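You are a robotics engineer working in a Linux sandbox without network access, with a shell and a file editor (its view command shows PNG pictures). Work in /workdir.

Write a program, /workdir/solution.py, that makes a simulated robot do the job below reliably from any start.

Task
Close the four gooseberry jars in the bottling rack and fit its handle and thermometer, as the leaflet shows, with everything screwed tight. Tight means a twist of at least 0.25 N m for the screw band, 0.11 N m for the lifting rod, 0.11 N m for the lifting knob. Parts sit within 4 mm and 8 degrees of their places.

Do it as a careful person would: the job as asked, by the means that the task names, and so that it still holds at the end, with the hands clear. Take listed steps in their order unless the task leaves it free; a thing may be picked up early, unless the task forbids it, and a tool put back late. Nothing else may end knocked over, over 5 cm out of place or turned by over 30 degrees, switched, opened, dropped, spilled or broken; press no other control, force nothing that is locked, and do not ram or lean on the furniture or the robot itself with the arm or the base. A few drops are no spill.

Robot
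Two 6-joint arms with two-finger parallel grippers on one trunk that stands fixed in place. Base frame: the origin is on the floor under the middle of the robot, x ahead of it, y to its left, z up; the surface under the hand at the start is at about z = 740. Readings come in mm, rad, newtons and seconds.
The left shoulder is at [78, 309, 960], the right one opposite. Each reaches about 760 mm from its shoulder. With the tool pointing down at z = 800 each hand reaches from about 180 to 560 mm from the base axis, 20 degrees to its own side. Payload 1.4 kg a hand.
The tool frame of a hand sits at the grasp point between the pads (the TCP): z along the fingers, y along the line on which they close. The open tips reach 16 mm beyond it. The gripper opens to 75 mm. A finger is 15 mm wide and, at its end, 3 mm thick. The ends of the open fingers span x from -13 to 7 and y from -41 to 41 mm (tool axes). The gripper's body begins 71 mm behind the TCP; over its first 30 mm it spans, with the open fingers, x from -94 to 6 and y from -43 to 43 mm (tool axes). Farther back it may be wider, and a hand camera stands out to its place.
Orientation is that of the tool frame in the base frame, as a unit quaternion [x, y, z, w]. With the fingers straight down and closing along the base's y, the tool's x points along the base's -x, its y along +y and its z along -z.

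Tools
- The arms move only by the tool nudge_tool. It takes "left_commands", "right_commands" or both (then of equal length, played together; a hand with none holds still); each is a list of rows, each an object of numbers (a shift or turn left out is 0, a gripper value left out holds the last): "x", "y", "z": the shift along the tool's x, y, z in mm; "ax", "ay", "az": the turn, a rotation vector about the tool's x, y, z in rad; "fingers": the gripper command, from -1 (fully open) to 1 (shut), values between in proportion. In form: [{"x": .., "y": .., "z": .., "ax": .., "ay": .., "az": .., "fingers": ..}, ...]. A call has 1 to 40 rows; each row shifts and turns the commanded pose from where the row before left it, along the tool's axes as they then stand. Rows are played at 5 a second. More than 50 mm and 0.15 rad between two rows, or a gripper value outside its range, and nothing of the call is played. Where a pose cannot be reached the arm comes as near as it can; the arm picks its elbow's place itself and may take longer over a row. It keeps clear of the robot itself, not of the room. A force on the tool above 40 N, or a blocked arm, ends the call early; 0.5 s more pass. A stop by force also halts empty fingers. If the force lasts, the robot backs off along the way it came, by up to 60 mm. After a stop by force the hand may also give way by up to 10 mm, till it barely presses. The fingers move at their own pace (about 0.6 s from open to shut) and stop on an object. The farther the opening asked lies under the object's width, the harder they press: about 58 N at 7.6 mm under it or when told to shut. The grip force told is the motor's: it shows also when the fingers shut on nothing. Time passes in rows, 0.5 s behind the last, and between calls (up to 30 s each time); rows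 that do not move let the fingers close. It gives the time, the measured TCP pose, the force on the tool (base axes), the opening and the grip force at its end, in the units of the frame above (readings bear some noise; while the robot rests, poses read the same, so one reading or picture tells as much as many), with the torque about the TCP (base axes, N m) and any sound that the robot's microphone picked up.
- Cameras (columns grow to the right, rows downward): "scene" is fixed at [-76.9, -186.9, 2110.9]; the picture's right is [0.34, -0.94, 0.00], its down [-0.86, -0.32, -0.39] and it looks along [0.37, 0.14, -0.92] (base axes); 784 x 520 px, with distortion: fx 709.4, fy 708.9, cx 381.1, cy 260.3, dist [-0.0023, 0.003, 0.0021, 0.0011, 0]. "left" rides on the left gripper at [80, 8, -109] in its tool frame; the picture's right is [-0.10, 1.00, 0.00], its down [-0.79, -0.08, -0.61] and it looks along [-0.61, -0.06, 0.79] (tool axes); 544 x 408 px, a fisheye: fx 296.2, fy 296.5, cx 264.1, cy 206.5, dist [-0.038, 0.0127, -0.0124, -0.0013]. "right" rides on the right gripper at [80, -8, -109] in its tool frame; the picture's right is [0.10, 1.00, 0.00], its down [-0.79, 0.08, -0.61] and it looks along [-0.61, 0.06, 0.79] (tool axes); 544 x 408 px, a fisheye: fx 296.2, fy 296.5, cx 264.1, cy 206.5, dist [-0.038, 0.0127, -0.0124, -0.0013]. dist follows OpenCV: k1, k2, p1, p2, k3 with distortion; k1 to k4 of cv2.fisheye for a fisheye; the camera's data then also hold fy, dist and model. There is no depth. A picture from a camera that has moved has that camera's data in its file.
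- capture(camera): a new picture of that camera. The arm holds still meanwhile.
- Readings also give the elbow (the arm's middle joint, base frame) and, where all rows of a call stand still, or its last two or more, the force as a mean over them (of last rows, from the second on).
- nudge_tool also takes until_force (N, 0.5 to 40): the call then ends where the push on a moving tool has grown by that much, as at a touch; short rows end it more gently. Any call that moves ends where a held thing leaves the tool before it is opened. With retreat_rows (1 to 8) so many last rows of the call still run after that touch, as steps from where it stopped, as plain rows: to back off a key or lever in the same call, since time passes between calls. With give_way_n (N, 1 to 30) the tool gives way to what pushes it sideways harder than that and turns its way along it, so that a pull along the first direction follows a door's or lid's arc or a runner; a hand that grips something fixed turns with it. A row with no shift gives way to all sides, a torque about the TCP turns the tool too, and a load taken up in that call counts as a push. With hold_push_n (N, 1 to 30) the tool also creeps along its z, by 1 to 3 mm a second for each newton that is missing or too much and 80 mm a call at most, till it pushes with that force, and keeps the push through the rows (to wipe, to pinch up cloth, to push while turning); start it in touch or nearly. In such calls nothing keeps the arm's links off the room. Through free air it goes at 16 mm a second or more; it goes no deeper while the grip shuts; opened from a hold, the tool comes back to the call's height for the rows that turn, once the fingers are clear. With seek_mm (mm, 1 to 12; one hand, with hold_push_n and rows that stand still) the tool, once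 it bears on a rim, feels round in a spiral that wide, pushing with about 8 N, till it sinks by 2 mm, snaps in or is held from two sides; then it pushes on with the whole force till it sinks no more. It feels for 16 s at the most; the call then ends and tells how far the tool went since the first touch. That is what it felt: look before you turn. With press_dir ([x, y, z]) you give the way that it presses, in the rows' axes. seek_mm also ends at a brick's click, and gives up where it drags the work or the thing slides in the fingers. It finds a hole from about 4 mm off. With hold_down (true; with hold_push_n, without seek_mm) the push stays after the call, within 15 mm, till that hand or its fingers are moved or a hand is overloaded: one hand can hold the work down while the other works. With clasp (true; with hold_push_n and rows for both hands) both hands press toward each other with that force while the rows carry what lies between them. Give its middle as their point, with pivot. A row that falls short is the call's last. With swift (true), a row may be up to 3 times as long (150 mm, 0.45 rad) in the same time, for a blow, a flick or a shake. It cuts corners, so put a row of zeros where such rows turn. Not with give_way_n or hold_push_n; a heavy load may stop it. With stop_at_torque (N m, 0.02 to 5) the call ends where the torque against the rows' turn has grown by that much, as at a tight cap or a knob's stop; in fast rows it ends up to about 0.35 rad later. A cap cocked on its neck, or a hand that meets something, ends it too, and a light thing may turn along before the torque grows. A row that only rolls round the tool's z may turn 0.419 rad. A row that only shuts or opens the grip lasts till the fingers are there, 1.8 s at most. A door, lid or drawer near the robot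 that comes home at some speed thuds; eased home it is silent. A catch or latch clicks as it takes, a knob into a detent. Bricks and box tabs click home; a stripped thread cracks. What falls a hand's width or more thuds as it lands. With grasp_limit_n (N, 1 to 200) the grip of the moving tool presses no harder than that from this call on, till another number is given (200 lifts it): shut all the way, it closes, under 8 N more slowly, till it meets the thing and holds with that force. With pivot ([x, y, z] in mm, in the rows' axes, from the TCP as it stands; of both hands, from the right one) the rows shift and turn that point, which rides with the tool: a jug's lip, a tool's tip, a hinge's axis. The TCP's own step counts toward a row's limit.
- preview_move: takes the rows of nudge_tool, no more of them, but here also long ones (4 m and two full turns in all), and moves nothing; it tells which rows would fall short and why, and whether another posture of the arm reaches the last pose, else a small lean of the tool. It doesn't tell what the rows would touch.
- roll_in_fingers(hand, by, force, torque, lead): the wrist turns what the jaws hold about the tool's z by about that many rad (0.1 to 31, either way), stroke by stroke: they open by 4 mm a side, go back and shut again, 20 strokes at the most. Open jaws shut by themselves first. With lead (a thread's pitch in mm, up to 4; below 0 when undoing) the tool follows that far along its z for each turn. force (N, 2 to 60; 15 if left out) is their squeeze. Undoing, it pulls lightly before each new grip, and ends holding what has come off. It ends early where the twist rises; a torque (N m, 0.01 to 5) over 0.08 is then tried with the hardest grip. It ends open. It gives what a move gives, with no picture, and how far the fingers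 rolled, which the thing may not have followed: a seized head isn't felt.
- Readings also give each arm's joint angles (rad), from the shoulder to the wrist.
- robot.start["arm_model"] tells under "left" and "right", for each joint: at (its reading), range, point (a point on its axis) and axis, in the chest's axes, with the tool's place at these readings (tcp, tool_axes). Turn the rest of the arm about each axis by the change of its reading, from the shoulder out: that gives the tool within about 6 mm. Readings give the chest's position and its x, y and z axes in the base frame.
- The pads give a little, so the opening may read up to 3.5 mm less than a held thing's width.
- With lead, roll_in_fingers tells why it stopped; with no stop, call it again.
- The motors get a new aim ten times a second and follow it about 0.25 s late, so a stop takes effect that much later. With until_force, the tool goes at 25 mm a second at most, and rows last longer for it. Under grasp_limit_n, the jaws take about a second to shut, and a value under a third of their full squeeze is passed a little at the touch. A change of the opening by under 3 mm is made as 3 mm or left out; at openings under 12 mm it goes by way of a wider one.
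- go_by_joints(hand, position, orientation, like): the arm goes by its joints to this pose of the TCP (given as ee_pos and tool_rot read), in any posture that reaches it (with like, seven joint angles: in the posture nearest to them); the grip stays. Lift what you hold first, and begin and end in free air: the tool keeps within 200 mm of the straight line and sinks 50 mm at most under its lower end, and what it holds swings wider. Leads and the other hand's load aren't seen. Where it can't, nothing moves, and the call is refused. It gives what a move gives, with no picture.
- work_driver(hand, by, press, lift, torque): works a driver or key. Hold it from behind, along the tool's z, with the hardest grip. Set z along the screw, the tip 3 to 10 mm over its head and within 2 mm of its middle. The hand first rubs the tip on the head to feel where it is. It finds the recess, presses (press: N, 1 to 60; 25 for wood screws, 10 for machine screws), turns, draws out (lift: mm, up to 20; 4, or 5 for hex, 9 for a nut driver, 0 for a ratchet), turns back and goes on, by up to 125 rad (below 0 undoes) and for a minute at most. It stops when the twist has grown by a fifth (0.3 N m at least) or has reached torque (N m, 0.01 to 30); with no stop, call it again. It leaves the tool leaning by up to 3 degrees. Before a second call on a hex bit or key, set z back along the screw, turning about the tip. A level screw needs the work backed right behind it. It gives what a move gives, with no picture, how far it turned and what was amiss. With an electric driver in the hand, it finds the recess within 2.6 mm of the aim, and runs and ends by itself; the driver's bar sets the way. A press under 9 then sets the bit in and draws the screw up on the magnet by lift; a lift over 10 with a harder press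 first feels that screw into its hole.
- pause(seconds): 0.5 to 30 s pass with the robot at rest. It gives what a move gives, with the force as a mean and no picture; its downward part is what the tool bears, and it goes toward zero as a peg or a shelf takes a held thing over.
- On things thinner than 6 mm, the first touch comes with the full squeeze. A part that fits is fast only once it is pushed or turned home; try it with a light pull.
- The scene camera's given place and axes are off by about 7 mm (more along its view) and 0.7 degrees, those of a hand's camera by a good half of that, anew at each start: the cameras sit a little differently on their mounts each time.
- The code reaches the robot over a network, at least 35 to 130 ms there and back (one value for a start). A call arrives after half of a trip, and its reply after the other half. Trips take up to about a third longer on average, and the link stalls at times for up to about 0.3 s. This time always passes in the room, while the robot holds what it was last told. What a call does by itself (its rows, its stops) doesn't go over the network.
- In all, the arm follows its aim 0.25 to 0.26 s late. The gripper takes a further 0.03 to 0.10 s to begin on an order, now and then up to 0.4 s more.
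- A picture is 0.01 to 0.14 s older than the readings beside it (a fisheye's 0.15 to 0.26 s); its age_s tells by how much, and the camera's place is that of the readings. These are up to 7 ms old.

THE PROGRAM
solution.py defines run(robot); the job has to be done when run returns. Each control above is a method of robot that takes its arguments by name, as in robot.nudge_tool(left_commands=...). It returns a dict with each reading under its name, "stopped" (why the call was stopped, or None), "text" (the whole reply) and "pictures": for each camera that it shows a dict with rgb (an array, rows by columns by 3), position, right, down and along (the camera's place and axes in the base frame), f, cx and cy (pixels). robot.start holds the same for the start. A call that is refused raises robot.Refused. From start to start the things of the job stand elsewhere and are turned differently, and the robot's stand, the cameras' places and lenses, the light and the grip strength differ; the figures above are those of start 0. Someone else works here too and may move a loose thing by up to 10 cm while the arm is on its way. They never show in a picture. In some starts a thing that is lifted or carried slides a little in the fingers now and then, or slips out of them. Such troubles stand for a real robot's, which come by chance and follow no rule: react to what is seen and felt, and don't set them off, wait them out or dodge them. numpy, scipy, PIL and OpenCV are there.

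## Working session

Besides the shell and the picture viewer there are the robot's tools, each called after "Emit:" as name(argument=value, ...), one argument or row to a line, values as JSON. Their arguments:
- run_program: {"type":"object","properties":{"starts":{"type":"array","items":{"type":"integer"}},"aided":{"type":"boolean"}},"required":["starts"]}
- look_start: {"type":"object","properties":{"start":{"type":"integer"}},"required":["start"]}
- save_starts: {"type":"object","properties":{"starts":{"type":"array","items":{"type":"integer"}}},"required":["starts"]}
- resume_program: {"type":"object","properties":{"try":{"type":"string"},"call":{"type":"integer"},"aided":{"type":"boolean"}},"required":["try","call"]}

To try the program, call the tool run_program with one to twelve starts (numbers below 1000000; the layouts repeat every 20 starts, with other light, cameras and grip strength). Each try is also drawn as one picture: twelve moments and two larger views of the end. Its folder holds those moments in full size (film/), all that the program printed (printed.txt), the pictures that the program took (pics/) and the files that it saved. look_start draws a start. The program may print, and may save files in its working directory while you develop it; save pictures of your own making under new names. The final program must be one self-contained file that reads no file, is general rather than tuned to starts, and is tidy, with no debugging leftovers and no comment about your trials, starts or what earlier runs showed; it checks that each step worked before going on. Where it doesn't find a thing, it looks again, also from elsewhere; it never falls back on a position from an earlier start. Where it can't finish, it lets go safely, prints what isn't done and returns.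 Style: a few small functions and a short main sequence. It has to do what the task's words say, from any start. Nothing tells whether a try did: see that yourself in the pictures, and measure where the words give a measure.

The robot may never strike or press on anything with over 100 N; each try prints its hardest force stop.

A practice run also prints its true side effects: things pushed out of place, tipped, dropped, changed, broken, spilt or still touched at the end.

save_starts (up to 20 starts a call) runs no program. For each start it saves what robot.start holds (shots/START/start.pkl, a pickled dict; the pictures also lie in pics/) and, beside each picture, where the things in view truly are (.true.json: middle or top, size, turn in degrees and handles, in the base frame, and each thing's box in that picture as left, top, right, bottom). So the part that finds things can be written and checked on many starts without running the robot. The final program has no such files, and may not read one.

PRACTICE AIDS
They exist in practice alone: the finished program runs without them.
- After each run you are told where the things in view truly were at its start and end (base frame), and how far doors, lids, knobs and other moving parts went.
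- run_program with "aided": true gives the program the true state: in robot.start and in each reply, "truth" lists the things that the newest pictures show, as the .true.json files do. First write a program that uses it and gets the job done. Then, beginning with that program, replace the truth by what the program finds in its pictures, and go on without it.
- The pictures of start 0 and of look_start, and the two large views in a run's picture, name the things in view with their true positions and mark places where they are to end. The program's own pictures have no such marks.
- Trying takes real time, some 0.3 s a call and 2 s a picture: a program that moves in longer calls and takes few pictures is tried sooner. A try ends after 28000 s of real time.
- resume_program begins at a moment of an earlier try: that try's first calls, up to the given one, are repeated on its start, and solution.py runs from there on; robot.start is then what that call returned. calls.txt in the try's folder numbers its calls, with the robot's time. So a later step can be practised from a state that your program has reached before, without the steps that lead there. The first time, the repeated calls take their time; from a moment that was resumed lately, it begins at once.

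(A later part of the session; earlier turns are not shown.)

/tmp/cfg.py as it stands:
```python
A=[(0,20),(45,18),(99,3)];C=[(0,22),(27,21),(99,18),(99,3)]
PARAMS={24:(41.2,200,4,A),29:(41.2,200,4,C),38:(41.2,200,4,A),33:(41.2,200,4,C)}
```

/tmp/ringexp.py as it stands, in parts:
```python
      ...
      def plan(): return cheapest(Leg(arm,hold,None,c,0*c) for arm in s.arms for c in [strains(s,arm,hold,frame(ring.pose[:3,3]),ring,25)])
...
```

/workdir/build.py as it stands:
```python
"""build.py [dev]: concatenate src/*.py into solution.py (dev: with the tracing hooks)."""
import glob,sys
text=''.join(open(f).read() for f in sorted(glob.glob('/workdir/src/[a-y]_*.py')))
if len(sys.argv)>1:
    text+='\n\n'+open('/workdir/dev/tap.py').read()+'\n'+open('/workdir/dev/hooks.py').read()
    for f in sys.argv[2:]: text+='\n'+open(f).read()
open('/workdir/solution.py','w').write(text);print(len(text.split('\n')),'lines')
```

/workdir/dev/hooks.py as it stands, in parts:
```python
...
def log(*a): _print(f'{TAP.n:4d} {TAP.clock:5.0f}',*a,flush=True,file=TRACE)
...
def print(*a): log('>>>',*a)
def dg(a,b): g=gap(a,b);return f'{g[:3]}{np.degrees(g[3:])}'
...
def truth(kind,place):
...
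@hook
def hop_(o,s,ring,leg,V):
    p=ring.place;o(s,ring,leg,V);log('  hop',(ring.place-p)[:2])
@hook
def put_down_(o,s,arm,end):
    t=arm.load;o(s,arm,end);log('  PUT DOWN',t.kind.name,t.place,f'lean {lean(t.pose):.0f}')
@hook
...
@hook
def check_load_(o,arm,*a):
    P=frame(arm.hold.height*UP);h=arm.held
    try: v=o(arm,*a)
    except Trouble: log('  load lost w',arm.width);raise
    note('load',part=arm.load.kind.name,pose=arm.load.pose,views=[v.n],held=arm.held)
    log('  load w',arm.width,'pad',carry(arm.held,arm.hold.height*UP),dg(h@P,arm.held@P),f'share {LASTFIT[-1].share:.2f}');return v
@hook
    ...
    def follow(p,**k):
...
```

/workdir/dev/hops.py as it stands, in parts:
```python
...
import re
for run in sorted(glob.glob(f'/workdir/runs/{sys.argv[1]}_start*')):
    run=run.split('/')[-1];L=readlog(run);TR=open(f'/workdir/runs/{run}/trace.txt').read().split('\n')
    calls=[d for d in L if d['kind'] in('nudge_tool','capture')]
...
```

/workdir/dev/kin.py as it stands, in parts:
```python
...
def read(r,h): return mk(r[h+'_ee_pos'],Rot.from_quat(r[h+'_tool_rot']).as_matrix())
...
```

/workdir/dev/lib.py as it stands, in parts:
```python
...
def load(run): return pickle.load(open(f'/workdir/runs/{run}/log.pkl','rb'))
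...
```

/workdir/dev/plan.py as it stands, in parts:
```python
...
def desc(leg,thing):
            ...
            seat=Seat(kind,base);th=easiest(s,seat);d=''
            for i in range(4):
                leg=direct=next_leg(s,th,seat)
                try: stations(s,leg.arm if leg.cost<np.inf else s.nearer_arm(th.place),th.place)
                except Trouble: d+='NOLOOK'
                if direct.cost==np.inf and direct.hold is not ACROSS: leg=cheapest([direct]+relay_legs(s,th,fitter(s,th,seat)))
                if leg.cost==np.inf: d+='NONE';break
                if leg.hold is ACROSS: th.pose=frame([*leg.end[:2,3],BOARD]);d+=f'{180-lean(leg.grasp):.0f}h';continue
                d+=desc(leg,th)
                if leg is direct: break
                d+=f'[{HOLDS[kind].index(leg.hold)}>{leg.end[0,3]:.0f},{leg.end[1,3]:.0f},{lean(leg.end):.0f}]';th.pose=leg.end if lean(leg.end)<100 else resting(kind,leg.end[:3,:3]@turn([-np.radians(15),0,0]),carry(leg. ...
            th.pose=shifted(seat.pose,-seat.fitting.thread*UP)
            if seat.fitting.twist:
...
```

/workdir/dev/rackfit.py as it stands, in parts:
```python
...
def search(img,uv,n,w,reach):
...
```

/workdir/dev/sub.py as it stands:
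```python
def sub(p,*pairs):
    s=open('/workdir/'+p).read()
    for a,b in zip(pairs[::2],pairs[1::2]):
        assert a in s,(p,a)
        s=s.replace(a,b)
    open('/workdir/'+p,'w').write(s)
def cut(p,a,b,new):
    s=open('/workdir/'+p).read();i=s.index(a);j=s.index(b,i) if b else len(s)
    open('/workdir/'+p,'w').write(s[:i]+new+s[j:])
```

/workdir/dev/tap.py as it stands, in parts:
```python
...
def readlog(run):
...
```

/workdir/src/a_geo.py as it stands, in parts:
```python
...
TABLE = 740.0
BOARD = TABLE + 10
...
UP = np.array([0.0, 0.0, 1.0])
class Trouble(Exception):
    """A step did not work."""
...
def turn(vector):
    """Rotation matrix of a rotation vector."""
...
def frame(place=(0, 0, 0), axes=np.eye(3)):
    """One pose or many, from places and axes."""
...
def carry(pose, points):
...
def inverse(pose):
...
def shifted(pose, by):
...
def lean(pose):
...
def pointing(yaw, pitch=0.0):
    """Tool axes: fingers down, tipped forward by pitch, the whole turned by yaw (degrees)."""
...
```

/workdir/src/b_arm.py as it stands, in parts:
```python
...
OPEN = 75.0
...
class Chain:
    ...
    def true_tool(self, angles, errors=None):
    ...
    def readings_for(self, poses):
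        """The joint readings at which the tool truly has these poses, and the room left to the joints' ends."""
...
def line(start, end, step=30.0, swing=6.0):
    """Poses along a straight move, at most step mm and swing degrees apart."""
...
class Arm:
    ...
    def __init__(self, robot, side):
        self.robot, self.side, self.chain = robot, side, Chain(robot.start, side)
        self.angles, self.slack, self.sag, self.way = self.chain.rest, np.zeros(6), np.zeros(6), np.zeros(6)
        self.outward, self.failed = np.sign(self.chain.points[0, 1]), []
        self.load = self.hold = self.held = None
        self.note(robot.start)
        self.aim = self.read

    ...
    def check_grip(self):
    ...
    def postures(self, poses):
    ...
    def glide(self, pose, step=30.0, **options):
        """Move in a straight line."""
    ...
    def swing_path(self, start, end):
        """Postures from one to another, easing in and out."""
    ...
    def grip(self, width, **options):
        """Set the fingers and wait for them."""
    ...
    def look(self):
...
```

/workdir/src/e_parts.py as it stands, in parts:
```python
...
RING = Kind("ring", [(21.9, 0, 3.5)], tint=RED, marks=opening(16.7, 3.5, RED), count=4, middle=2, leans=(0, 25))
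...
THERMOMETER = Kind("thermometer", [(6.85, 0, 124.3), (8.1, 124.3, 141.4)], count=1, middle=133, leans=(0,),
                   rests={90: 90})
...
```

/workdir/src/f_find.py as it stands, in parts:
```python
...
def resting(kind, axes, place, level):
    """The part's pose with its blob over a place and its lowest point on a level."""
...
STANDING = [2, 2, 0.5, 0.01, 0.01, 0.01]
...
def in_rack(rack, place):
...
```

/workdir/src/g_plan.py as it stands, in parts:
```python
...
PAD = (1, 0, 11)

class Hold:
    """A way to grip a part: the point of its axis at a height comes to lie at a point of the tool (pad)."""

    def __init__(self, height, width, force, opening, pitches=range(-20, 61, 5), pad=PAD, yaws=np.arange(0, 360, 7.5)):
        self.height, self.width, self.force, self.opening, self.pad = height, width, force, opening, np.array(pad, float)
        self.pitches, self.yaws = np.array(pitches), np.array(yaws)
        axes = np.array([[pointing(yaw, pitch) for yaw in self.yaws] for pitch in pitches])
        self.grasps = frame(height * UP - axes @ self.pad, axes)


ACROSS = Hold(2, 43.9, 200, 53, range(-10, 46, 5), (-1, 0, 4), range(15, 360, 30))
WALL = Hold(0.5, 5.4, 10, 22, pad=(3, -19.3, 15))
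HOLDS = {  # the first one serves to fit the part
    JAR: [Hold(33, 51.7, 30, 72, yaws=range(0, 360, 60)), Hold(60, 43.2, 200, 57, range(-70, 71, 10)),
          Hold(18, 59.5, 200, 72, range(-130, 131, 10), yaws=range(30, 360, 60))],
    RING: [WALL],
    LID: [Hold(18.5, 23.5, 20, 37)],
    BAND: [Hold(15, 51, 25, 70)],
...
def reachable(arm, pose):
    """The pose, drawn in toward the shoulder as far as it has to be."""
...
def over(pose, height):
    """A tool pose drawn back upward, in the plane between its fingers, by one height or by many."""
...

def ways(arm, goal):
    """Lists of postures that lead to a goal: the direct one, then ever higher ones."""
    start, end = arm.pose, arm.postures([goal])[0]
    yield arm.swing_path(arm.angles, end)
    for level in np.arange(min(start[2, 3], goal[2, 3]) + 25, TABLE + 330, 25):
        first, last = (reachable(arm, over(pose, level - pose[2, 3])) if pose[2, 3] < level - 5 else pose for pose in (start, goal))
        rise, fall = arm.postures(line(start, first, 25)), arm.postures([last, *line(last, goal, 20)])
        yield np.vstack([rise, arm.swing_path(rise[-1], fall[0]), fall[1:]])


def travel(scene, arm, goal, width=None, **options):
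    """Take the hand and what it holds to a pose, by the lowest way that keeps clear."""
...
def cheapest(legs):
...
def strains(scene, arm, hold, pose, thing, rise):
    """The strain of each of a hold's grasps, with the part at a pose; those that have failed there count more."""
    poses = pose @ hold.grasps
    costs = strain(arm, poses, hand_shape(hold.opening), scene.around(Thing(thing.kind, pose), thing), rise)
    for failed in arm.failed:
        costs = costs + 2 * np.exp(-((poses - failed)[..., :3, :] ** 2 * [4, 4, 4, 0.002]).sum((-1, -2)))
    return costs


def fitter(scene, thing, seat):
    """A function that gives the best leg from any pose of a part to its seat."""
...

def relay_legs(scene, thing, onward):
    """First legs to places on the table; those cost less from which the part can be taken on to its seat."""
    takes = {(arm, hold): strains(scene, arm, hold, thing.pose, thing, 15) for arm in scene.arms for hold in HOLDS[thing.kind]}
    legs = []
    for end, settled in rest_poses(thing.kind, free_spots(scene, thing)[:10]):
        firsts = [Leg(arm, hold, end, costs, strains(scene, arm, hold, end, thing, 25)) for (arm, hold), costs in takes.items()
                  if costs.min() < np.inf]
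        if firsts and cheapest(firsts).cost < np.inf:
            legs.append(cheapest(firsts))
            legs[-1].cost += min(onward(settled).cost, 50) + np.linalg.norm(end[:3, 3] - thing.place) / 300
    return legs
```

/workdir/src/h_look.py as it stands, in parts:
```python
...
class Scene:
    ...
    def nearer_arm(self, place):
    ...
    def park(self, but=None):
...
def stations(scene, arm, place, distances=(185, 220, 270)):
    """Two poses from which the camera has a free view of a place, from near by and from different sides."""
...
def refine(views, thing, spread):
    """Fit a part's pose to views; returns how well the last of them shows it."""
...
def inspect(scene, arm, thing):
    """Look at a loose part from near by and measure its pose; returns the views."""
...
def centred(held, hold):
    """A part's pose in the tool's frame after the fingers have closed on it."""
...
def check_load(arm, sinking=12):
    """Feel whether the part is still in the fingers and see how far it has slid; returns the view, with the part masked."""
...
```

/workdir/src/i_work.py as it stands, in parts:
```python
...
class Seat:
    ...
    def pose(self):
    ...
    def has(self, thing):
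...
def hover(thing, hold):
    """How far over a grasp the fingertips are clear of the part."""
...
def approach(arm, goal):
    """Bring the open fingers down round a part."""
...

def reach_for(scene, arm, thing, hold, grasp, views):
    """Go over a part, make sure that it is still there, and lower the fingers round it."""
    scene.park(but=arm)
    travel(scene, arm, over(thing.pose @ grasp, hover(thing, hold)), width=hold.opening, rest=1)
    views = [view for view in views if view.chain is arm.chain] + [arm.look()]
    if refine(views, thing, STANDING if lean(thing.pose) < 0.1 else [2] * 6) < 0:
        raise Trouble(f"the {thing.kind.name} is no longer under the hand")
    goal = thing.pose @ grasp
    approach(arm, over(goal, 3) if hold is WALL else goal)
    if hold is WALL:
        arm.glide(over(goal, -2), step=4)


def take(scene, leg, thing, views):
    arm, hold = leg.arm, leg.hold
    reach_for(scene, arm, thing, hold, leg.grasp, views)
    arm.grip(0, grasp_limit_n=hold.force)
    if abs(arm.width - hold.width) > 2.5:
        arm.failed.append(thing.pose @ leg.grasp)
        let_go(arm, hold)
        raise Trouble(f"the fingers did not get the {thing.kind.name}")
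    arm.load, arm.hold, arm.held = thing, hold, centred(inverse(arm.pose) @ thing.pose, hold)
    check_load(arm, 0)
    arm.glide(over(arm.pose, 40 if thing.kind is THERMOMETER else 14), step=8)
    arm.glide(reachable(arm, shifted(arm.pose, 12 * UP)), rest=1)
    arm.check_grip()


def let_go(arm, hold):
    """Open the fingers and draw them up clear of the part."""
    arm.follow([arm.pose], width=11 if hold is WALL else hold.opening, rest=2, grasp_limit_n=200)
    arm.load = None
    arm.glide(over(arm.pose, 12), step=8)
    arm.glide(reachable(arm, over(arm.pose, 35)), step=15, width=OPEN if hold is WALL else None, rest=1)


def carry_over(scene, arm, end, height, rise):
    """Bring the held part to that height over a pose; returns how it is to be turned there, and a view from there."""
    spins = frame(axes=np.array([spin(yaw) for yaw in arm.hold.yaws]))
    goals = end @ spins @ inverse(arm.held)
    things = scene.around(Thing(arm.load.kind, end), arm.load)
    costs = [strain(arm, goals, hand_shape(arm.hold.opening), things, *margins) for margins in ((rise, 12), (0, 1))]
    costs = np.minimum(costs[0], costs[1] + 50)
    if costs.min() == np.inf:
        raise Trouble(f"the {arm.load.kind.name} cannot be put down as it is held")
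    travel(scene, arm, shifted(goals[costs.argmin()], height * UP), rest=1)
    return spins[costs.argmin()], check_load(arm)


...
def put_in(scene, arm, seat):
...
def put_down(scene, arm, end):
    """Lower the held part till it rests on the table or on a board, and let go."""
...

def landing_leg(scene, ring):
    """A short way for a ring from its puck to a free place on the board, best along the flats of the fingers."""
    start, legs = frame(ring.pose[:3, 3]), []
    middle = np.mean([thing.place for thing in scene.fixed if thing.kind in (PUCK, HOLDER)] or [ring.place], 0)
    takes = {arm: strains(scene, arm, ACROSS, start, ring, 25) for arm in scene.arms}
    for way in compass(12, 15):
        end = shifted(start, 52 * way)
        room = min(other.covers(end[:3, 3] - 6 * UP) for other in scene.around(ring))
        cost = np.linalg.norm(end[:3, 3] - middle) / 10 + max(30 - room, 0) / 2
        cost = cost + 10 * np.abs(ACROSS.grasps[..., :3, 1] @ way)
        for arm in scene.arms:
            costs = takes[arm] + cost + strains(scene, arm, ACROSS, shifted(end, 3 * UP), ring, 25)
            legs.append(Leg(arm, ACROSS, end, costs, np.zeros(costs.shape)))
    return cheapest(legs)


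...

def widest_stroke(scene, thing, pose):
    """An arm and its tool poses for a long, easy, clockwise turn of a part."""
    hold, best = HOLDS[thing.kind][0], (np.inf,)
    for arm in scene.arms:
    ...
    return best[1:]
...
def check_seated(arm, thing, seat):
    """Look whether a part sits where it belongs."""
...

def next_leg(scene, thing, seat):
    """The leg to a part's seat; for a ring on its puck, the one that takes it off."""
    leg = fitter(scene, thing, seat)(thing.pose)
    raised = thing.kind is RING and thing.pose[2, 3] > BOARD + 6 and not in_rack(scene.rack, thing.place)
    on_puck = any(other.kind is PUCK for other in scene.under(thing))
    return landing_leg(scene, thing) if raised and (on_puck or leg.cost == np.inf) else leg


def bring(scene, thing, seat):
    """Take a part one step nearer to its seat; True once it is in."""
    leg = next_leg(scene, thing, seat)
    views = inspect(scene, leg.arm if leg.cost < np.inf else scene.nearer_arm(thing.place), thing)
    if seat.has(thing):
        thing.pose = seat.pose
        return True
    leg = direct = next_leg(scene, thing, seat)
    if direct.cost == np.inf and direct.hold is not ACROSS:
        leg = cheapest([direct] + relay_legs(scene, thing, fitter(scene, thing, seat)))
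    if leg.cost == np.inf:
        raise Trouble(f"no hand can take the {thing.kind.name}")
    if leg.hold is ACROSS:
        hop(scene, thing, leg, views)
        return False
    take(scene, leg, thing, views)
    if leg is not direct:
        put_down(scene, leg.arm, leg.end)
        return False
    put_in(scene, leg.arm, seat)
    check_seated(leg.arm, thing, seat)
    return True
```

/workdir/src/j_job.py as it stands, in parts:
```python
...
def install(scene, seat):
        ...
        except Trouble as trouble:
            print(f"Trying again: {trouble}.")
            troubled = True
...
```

```bash
cd /workdir && cat > dev/rep.py <<'E'
"""rep.py NNN [max lines a start] : short digest of each trace"""
import sys,glob,re
M=int(sys.argv[2]) if len(sys.argv)>2 else 14
for d in sorted(glob.glob(f'/workdir/runs/{sys.argv[1]}_start*'),key=lambda d:int(d.split('start')[1])):
    L=open(d+'/trace.txt').read().split('\n');print('##',d.split('_')[-1],L[-2][:40] if len(L)>1 else '');k='';out=[];seen=set()
    for l in L:
        m=re.search(r'== (\w+)',l)
        if m: k=m.group(1)
        if re.search(r'>>>|FAIL|STOCK|RACK|sound|!',l) or ('PUT DOWN' in l and k!='ring'):
            if l in seen: continue
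            seen.add(l);out.append('  '+k[:4]+' '+re.sub(r'\s+',' ',l).replace('Trying again: ','').replace('; the commanded pose is now the measured one','').replace('[] ','')[:170])
    print('\n'.join(out[:M]+([f'  ...{len(out)-M} more'] if len(out)>M else [])))
E
cat > /tmp/a.py <<'E'
from lib import *
import collections
S=collections.defaultdict(list)
for r in sorted(glob.glob('/workdir/runs/049_*')):
    L=readlog(os.path.basename(r))
    for d in L:
        if d['kind']=='note' and d['what']=='refine': S[d['by'],d['part']].append(d['score'])
for k,v in sorted(S.items()): print(k,len(v),np.sort(v)[:7].round(2),np.median(v).round(2))
E
dev/py /tmp/a.py; sed -n 70,90p dev/lib.py
```

```text
('check_seated', 'band') 86 [-0.04 -0.02  0.01  0.02  0.02  0.05  0.07] 0.39
('check_seated', 'jar') 31 [0.06 0.1  0.14 0.15 0.16 0.16 0.16] 0.19
('check_seated', 'knob') 16 [-0.01  0.09  0.26  0.3   0.32  0.33  0.35] 0.36
('check_seated', 'lid') 27 [0.03 0.07 0.08 0.12 0.13 0.14 0.15] 0.2
('check_seated', 'ring') 30 [0.06 0.14 0.16 0.16 0.16 0.16 0.17] 0.24
('check_seated', 'rod') 21 [0.15 0.16 0.16 0.17 0.17 0.18 0.18] 0.18
('check_seated', 'thermometer') 7 [0.18 0.18 0.21 0.22 0.25 0.26 0.3 ] 0.22
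('reach_for', 'band') 33 [0.24 0.29 0.29 0.3  0.31 0.32 0.34] 0.39
('reach_for', 'jar') 35 [0.05 0.07 0.08 0.09 0.11 0.12 0.12] 0.19
('reach_for', 'knob') 18 [-0.04 -0.01 -0.01 -0.    0.04  0.08  0.1 ] 0.11
('reach_for', 'lid') 28 [0.09 0.13 0.18 0.18 0.19 0.2  0.21] 0.22
('reach_for', 'ring') 87 [-0.04 -0.03  0.03  0.07  0.13  0.14  0.17] 0.32
('reach_for', 'rod') 8 [0.13 0.17 0.18 0.18 0.2  0.21 0.21] 0.19
('reach_for', 'thermometer') 7 [0.09 0.14 0.15 0.17 0.18 0.2  0.21] 0.17
def notes(run,what=None,part=None,L=None):
    return [d for d in L or readlog(run) if d['kind']=='note' and (what is None or d['what']==what) and (part is None or d.get('part')==part)]
def viewmap(run,L=None,ns=None):
    return {v.n:v for v in views(run,L,None if ns is None else (lambda d:d['n'] in ns))}
def track(run,side,L=None):
    """list of (n, rows, aim poses, read pose, reply, args) per nudge of that arm"""
    L=L or readlog(run);rd=lambda r:frame(r[side+'_ee_pos'],Rotation.from_quat(r[side+'_tool_rot']).as_matrix());aim=rd(L[0]['reply']);out=[]
    for d in L:
        if d['kind']=='nudge_tool' and side+'_commands' in d['args']:
            aims=[aim]
            for row in d['args'][side+'_commands']:
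                s=[row.get(k,0) for k in ROW_KEYS];aim=aim@frame(s[:3],turn(s[3:]));aims.append(aim)
            r=d['reply'];out.append((d['n'],np.array(aims),rd(r),r,d['args']))
            if r['stopped'] or 'out of reach' in r['text']: aim=rd(r)
    return out
```

```bash
cd /workdir && grep -n "== knob" -A40 runs/049_start6/trace.txt | cut -c1-190 | uniq | head -30; echo; grep -n "inspect jar\|did not get\|FAIL\| at \|refine" runs/049_start2/trace.txt | cut -c1-190 | sed -n 12,34p
```

```text
277: 993  1618 == knob cpu 118
278- 997  1628 inspect knob l [708.4 103.5 759.1] lean 60.9 yaw -9 moved [  8.8 -12.  -11.3] score 0.09 
279- 999  1637   refine [ 0.1 -0.3 -0.4][0.  0.4 0.3] score -0.01 share 0.26 
280- 999  1637 >>> Trying again: the knob is no longer under the hand.
281-1003  1647 inspect knob l [698.2 114.8 772.8] lean 60.2 yaw -6 moved [-9.7 10.5 14.2] score 0.13 
282-1005  1653   refine [-0.4  0.5  0.3][-0.2  0.3 -0.1] score -0.00 share 0.27 
283-1005  1653 >>> Trying again: the knob is no longer under the hand.
284-1009  1661 inspect knob l [716.9 108.9 773.2] lean 91.4 yaw -24 moved [ 15.   -1.2 -10.3] score 0.11 
285-1009  1661 >>> Trying again: no hand can take the knob.
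286-1013  1668 inspect knob l [717.  108.  773.7] lean 94.7 yaw -26 moved [ 0.1 -0.1 -0.7] score 0.11 
287-1013  1668 >>> Trying again: no hand can take the knob.
288-1017  1674 inspect knob l [713.7 106.7 777.3] lean 97.4 yaw -28 moved [-3.2 -0.8  2.8] score 0.11 
289-1017  1674 >>> Trying again: no hand can take the knob.
290-1021  1681 inspect knob l [716.4 107.6 776.5] lean 99.7 yaw -29 moved [ 2.8  1.2 -1.6] score 0.14 
291-1021  1681 >>> Trying again: no hand can take the knob.
292-1025  1687 inspect knob l [716.4 108.  775.1] lean 97.6 yaw -26 moved [-0.1 -0.3 -0.7] score 0.14 
293-1025  1687 >>> Trying again: no hand can take the knob.
294-1029  1694 inspect knob l [718.2 106.7 774. ] lean 97.2 yaw -29 moved [ 1.7 -0.5 -1. ] score 0.13 
295-1029  1694 >>> Trying again: no hand can take the knob.
296-1033  1700 inspect knob l [717.3 108.2 774.1] lean 97.1 yaw -27 moved [-0.9  0.7  0.2] score 0.13 
297-1033  1700 >>> Trying again: no hand can take the knob.
298-1037  1707 inspect knob l [715.8 107.9 776.1] lean 98.6 yaw -26 moved [-1.4 -0.3  1.4] score 0.13 
299-1037  1707 >>> Trying again: no hand can take the knob.
300-1041  1714 inspect knob l [716.5 108.3 775.3] lean 97.7 yaw -26 moved [ 0.6  0.2 -0.5] score 0.14 
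301-1041  1714 >>> Trying again: no hand can take the knob.
302-1045  1720 inspect knob l [717.2 107.6 774.8] lean 98.0 yaw -27 moved [ 0.7 -0.3 -0.6] score 0.13 
303-1045  1720 >>> Trying again: no hand can take the knob.
304-1045  1720 FAILED a knob could not be fitted
305-1045  1720 >>> All done.
306-1046  1726 end cpu 141

36: 151   299   refine [ 0.1 -0.3  0.2][2.3 0.3 0.6] score 0.17 share 0.31 truth[439.0, -221.0, 784.0]748.0 y140.0 t0
38: 155   306 inspect jar r [ 594.2 -251.9  755.7] lean 80.8 yaw -1 moved [-1.8 -0.4 -3.7] score 0.12 truth[594.0, -266.0, 766.0]740.0 y-89.0 t90
39: 157   319   refine [ 0.2  0.1 -0.2][0.6 0.1 0.5] score 0.07 share 0.23 truth[594.0, -266.0, 766.0]740.0 y-89.0 t90
40: 161   324   at r pitch 60 [0.8 0.6 0. ][ 0.  -0.2  0.3] F [-1.9  1.3 -0.3]
41: 165   330 >>> Trying again: the fingers did not get the jar.
42: 169   338 inspect jar r [ 592.4 -249.5  760.6] lean 81.9 yaw -1 moved [-1.6  2.2  4.5] score 0.11 truth[594.0, -266.0, 766.0]740.0 y-89.0 t90
43: 171   348   refine [ 0.1  0.3 -0.1][-0.4  0.2 -0.6] score 0.05 share 0.16 truth[594.0, -266.0, 766.0]740.0 y-89.0 t90
44: 178   356   at r pitch 50 [-1.1 -0.1 -3.1][ 0.1  0.4 -0.2] F [ 1.   0.1 -0.1]
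45: 182   361 >>> Trying again: the fingers did not get the jar.
46: 186   368 inspect FAIL jar [ 592.3 -279.   764.7] [0.09, array([ 602.3, -250.3,  756.7]), 80] truth[599.0, -262.0, 766.0]740.0 y-80.0 t90
49: 223   423 inspect FAIL jar [ 586.6 -268.7  769.6] [0.09, array([ 587.8, -248.7,  767.3]), 82] truth[599.0, -262.0, 766.0]740.0 y-80.0 t90
52: 260   479 inspect FAIL jar [ 596.2 -261.4  766.5] [0.09, array([ 613.1, -285. ,  751.2]), 80] truth[599.0, -262.0, 766.0]740.0 y-80.0 t90
55: 297   535 inspect FAIL jar [ 596.8 -264.7  766.3] [0.1, array([ 609.3, -285.8,  755.7]), 87] truth[599.0, -262.0, 766.0]740.0 y-80.0 t90
58: 335   592 inspect FAIL jar [ 597.  -264.2  766.4] [0.1, array([ 608.6, -284.3,  755.3]), 87] truth[599.0, -262.0, 766.0]740.0 y-80.0 t90
61: 372   647 inspect FAIL jar [ 597.3 -264.3  766.4] [0.1, array([ 608.6, -283.9,  755.5]), 87] truth[599.0, -262.0, 766.0]740.0 y-80.0 t90
64: 409   703 inspect FAIL jar [ 596.7 -264.1  766.7] [0.09, array([ 611.8, -284.1,  755.1]), 86] truth[599.0, -262.0, 766.0]740.0 y-80.0 t90
67: 446   757 inspect FAIL jar [ 596.6 -264.5  766.1] [0.11, array([ 606.7, -291.7,  759.9]), 87] truth[599.0, -262.0, 766.0]740.0 y-80.0 t90
70: 483   813 inspect FAIL jar [ 597.8 -263.1  766. ] [0.07, array([ 607.9, -303.4,  760.7]), 85] truth[599.0, -262.0, 766.0]740.0 y-80.0 t90
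73: 521   871 inspect FAIL jar [ 586.8 -268.9  769.5] [0.09, array([ 599.1, -252.1,  762. ]), 82] truth[599.0, -262.0, 766.0]740.0 y-80.0 t90
75: 521   871 FAILED a jar could not be fitted
78: 527   887   refine [-0.4  0.1  0.6][ 0. -0. -0.] score 0.28 share 0.42 truth[385.0, -15.0, 764.0]762.0 y-90.0 t0
79: 534   894   at r pitch 5 [0.1 0.1 1.5][-0.  -0.2 -0.1] F [0.2 0.5 4.4]
83: 546   913   refine [-0.2  0.1 -0.2][-0.7 -1.4 -0.1] score 0.29 share 0.56 truth[398.0, 35.0, 752.0]750.0 y-90.0 t0
```

```bash
cd /workdir && cat > /tmp/e.py <<'E'
from sub import *
cut('src/g_plan.py','class Hold:','HOLDS = {','''class Hold:
    """A way to grip a part: the point of its axis at a height comes to lie at a point of the tool (pad).

    The fingers open to release when they let go; with a roll (degrees) one of them is lower than the other."""

    def __init__(self, height, width, force, opening, pitches=range(-20, 61, 5), pad=PAD, yaws=np.arange(0, 360, 7.5),
                 release=None, roll=0):
        self.height, self.width, self.force, self.opening, self.pad = height, width, force, opening, np.array(pad, float)
        self.yaws, self.release = np.array(yaws), release or opening
        axes = np.array([[pointing(yaw, pitch) for yaw in self.yaws] for pitch in pitches]) @ turn([np.radians(roll), 0, 0])
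        self.grasps = frame(height * UP - axes @ self.pad, axes)


# A ring is pinched by its wall. Its puck fills its hole, so there one fingertip goes under the overhang and lifts it.
WALL = Hold(0.5, 5.4, 10, 22, pad=(3, -19.3, 15), release=11)
SCOOPS = [Hold(0, 5.2, 10, 22, (-10, -5, 0, 5, 10), (1, -side * 11.3, 24), release=16, roll=side * 35) for side in (-1, 1)]
''')
sub('src/g_plan.py','RING: [WALL],','RING: [WALL, *SCOOPS],',
'''    start, end = arm.pose, arm.postures([goal])[0]
    yield arm.swing_path(arm.angles, end)
    for level in np.arange(min(start[2, 3], goal[2, 3]) + 25, TABLE + 330, 25):
        first, last = (reachable(arm, over(pose, level - pose[2, 3])) if pose[2, 3] < level - 5 else pose for pose in (start, goal))
        rise, fall = arm.postures(line(start, first, 25)), arm.postures([last, *line(last, goal, 20)])
        yield np.vstack([rise, arm.swing_path(rise[-1], fall[0]), fall[1:]])
''','''    end = arm.postures([goal])[0]
    yield arm.swing_path(arm.angles, end)
    for level in np.arange(min(arm.pose[2, 3], goal[2, 3]) + 25, TABLE + 330, 25):
        rise, fall = ascent(arm, arm.angles, level), ascent(arm, end, level)[::-1]
        yield np.vstack([rise[1:], arm.swing_path(rise[-1], fall[0]), fall[1:]])
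''',
'''def ways(arm, goal):''','''def ascent(arm, posture, level):
    """Postures that lead from one up to a level, or as far as the arm gets."""
    start = arm.chain.true_tool(posture)
    poses = [reachable(arm, pose) for pose in line(start, over(start, level - start[2, 3]), 22) if pose[2, 3] > start[2, 3] + 5]
    angles, room = arm.chain.readings_for(np.array([start, *poses]))
    return np.vstack([posture, angles[1:][np.minimum.accumulate(room[1:] > 0)]])


def ways(arm, goal):''',
'''def relay_legs(scene, thing, onward):
    """First legs to places on the table; those cost less from which the part can be taken on to its seat."""
    takes = {(arm, hold): strains(scene, arm, hold, thing.pose, thing, 15) for arm in scene.arms for hold in HOLDS[thing.kind]}
''','''def relay_legs(scene, thing, holds, onward):
    """First legs to places on the table; those cost less from which the part can be taken on to its seat."""
    takes = {(arm, hold): strains(scene, arm, hold, thing.pose, thing, 15) for arm in scene.arms for hold in holds}
''')
cut('src/i_work.py','def landing_leg','def widest_stroke','')
cut('src/i_work.py','def reach_for','def carry_over','''def reach_for(scene, arm, thing, hold, grasp, views):
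    """Go over a part, make sure that it is still there, and lower the fingers round it."""
    scene.park(but=arm)
    travel(scene, arm, over(thing.pose @ grasp, hover(thing, hold)), width=hold.opening, rest=1)
    views = [view for view in views if view.chain is arm.chain] + [arm.look()]
    refine(views, thing, STANDING if lean(thing.pose) < 0.1 else [2] * 6)
    if refine(views[-1:], thing, [0.7, 0.7, 0.4, 0.01, 0.01, 0.01]) < 0.01:
        raise Trouble(f"the {thing.kind.name} is no longer under the hand")
    goal = thing.pose @ grasp
    approach(arm, over(goal, 3) if hold is WALL else goal)
    if hold is WALL:
        arm.glide(over(goal, -2), step=4)


def take(scene, leg, thing, views):
    arm, hold = leg.arm, leg.hold
    arm.tried.append(thing.pose @ leg.grasp)
    reach_for(scene, arm, thing, hold, leg.grasp, views)
    arm.grip(0, grasp_limit_n=hold.force)
    held = centred(inverse(arm.pose) @ thing.pose, hold)
    if hold in SCOOPS:
        arm.glide(shifted(arm.pose, 14 * UP), step=4, rest=2)
    if abs(arm.width - hold.width) > 2.5:
        let_go(arm, hold)
        raise Trouble(f"the fingers did not get the {thing.kind.name}")
    arm.load, arm.hold, arm.held = thing, hold, held
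    check_load(arm, 0)
    arm.glide(over(arm.pose, 40 if thing.kind is THERMOMETER else 14), step=8)
    arm.glide(reachable(arm, shifted(arm.pose, 12 * UP)), rest=1)
    arm.check_grip()
    arm.tried.pop()


def let_go(arm, hold):
    """Open the fingers and draw them up clear of the part."""
    arm.follow([arm.pose], width=hold.release, rest=2, grasp_limit_n=200)
    arm.load = None
    arm.glide(over(arm.pose, 12), step=8)
    arm.glide(reachable(arm, over(arm.pose, 35)), step=15, width=OPEN if hold is WALL else None, rest=1)


''')
cut('src/i_work.py','def next_leg',None,'''def next_leg(scene, thing, seat):
    """The leg to a part's seat; where there is none, or where a ring is still on its puck, one to a place on the table."""
    onward = fitter(scene, thing, seat)
    leg, holds = onward(thing.pose), HOLDS[thing.kind]
    if thing.kind is RING and thing.pose[2, 3] > BOARD + 6 and not in_rack(scene.rack, thing.place):
        leg.cost, holds = np.inf, SCOOPS if lean(thing.pose) < 12 else holds
    elif thing.kind is RING:
        holds = [WALL]
    return leg if leg.cost < np.inf else cheapest([leg] + relay_legs(scene, thing, holds, onward))


def bring(scene, thing, seat):
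    """Take a part one step nearer to its seat; True once it is in."""
    leg = next_leg(scene, thing, seat)
    views = inspect(scene, leg.arm if leg.cost < np.inf else scene.nearer_arm(thing.place), thing)
    if seat.has(thing):
        thing.pose = seat.pose
        return True
    leg = next_leg(scene, thing, seat)
    if leg.cost == np.inf:
        raise Trouble(f"no hand can take the {thing.kind.name}")
    take(scene, leg, thing, views)
    if not in_rack(scene.rack, leg.end[:3, 3]):
        put_down(scene, leg.arm, leg.end)
        return False
    put_in(scene, leg.arm, seat)
    check_seated(leg.arm, thing, seat)
    return True
''')
sub('src/g_plan.py','for failed in arm.failed:','for failed in arm.tried:')
sub('src/b_arm.py','self.outward, self.failed =','self.outward, self.tried =')
cut('dev/hooks.py','@hook\ndef hop_','@hook\ndef put_down_','')
sub('dev/hooks.py','''@hook
def check_load_''','''@hook
def let_go_(o,arm,hold):
    if not arm.load: log('  let go w',arm.width)
    o(arm,hold)
@hook
def take_(o,s,leg,t,V):
    log('  leg',leg.arm.side[0],'hold',HOLDS[t.kind].index(leg.hold),f'cost {leg.cost:.1f} to',leg.end[:3,3]);o(s,leg,t,V)
@hook
def check_load_''')
sub('dev/hooks.py',"log('  load w',arm.width,'pad',carry(arm.held,arm.hold.height*UP),dg(h@P,arm.held@P),f'share {LASTFIT[-1].share:.2f}')","log('  load w',arm.width,'pad',carry(arm.held,arm.hold.height*UP),dg(h@P,arm.held@P),f'share {LASTFIT[-1].share:.2f}',truth(arm.load.kind,arm.load.place))")
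cut('dev/plan.py','            for i in range(4):','            th.pose=shifted(seat','''            for i in range(4):
                leg=next_leg(s,th,seat)
                try: stations(s,leg.arm if leg.cost<np.inf else s.nearer_arm(th.place),th.place)
                except Trouble: d+='NOLOOK'
                if leg.cost==np.inf: d+='NONE';break
                d+=desc(leg,th)
                if in_rack(s.rack,leg.end[:3,3]): break
                d+=f'[{HOLDS[kind].index(leg.hold)}>'+(f'{np.linalg.norm((leg.end[:3,3]-th.place)[:2]):.0f}]' if kind is RING else f'{leg.end[0,3]:.0f},{leg.end[1,3]:.0f},{lean(leg.end):.0f}]');th.pose=leg.end if lean(leg.end)<100 else resting(kind,leg.end[:3,:3]@turn([-np.radians(15),0,0]),carry(leg.end,kind.middle*UP),BOARD)
''')
E
dev/py /tmp/e.py; grep -n "pitches\|\.failed" src/*.py | cut -c1-120; cd dev; (./py plan.py 0 2 6 7 10 11 > /tmp/p1.txt 2>&1 &) ; ./py plan.py 12 14 15 3 9 17; sleep 5; cat /tmp/p1.txt
```

```text
src/g_plan.py:13:    def __init__(self, height, width, force, opening, pitches=range(-20, 61, 5), pad=PAD, yaws=np.arang
src/g_plan.py:17:        axes = np.array([[pointing(yaw, pitch) for yaw in self.yaws] for pitch in pitches]) @ turn([np.
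12 JAR r0 r5 r5 r25 RIN l35[2>93]r0 l35[2>89]r5 r35[2>82]r5 l35[2>101]l5 LID r30 l20 l20 l10 BAN r5/r0x25 r10/r5x24 r0/r5x25 r5/r5x24 THE l35 ROD l20/r0x24 KNO l145[1>329,389,105]l60/r10x21 71
14 JAR r15 r20 r0 r5 RIN r35[2>231]r15 r35[1>225]r15 r35[2>260]r5 r35[2>306]r5 LID r15 r30 r55 l35 BAN r15/r20x19 r20/r25x17 r0/r5x24 r25/r0x24 THE r60 ROD r30/r15x20 KNO r15/r20x17 32
15 JAR r25 l25 r10 r50 RIN l35[1>86]r25 l35[2>125]l20 l35[1>184]l10 l35[2>178]l5 LID l25 l20 l30 l30 BAN r25/l35x15 r40/l25x16 r15/l5x25 r30/l0x25 THE l35 ROD l15/l25x18 KNO l130[1>520,436,105]l55/l25x15 65
3 JAR r5 r10 r0 r0 RIN r35[2>133]r10 l35[2>85]r15 r35[2>192]r0 r35[2>259]r5 LID r20 l30 r30 l25 BAN r10/r10x21 r15/r20x18 r0/r5x25 r5/r0x24 THE l50 ROD l30/r10x20 KNO l35/r20x18 38
9 JAR r10 r25 r30 r40 RIN l10 l10 l35[2>144]r5 l35[1>86]l0 LID l15 l10 l15 l35 BAN r15/r15x18 r30/l10x21 r5/l0x25 r20/l5x24 THE l20 ROD l10/l10x21 KNO l10/l20x18 31
0 JAR r5 r15 r0 r20 RIN r35[1>282]r10 r35[2>283]r15 r35[2>304]r5 l35[2>240]l10 LID r10 l25 l20 l10 BAN r10/r5x25 r15/r20x17 r5/r5x25 r5/r0x24 THE l40 ROD l25/r15x20 KNO l25/r20x18 38
2 JAR r20 r10 r25 r90!52[2>516,-380,90]r40[1>480,-380,0]r0 RIN r35[2>269]r10 r35[2>286]r10 r35[2>368]r5 r35[2>372]r5 LID r15 r30 l40 l25 BAN r10/r5x24 r15/r20x19 r0/r5x25 r30/r0x25 THE r60 ROD r30/r10x22 KNO r10/r15x18 42
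6 JAR l10 l20 r20 r35 RIN l35[1>215]l15 l35[1>270]l15 l35[1>173]l15 l35[1>159]l15 LID l15 l10 l5 l5 BAN l20/l15x18 l10/l10x21 r20/l0x25 r35/l5x25 THE l25 ROD l10/l10x21 KNO l135[1>371,449,105]l55/l20x19 63
7 JAR l25 l15 r30 r50 RIN l35[2>234]l25 l35[2>198]l15 l35[2>137]l10 l35[2>97]l5 LID l25 l15 l25 l35 BAN l25/l35x16 r45/l20x18 r15/l15x22 r25/l0x24 THE l30 ROD l15/l20x18 KNO l20/l25x16 35Traceback (most recent call last):
  File "/workdir/dev/plan.py", line 13, in <module>
    s=scene_of(k);out=[];t0=time.time()
  File "/workdir/dev/plan.py", line 3, in scene_of
    L=readlog(runname(k));s=Scene(FakeRobot(L[0]['reply']));rack,par=pickle.load(open(f'/workdir/dev/cache/cal{k}.pkl','rb'))
                                                                                 ~~~~^^^^^^^^^^^^^^^^^^^^^^^^^^^^^^^^^^^^^^^
FileNotFoundError: [Errno 2] No such file or directory: '/workdir/dev/cache/cal17.pkl'
```

```bash
cd /workdir; echo "SKIP={None:('lid','band','thermometer','rod','knob')}" > /tmp/cfg.py && python build.py dev /tmp/cfg.py
```

```text
1931 lines
```

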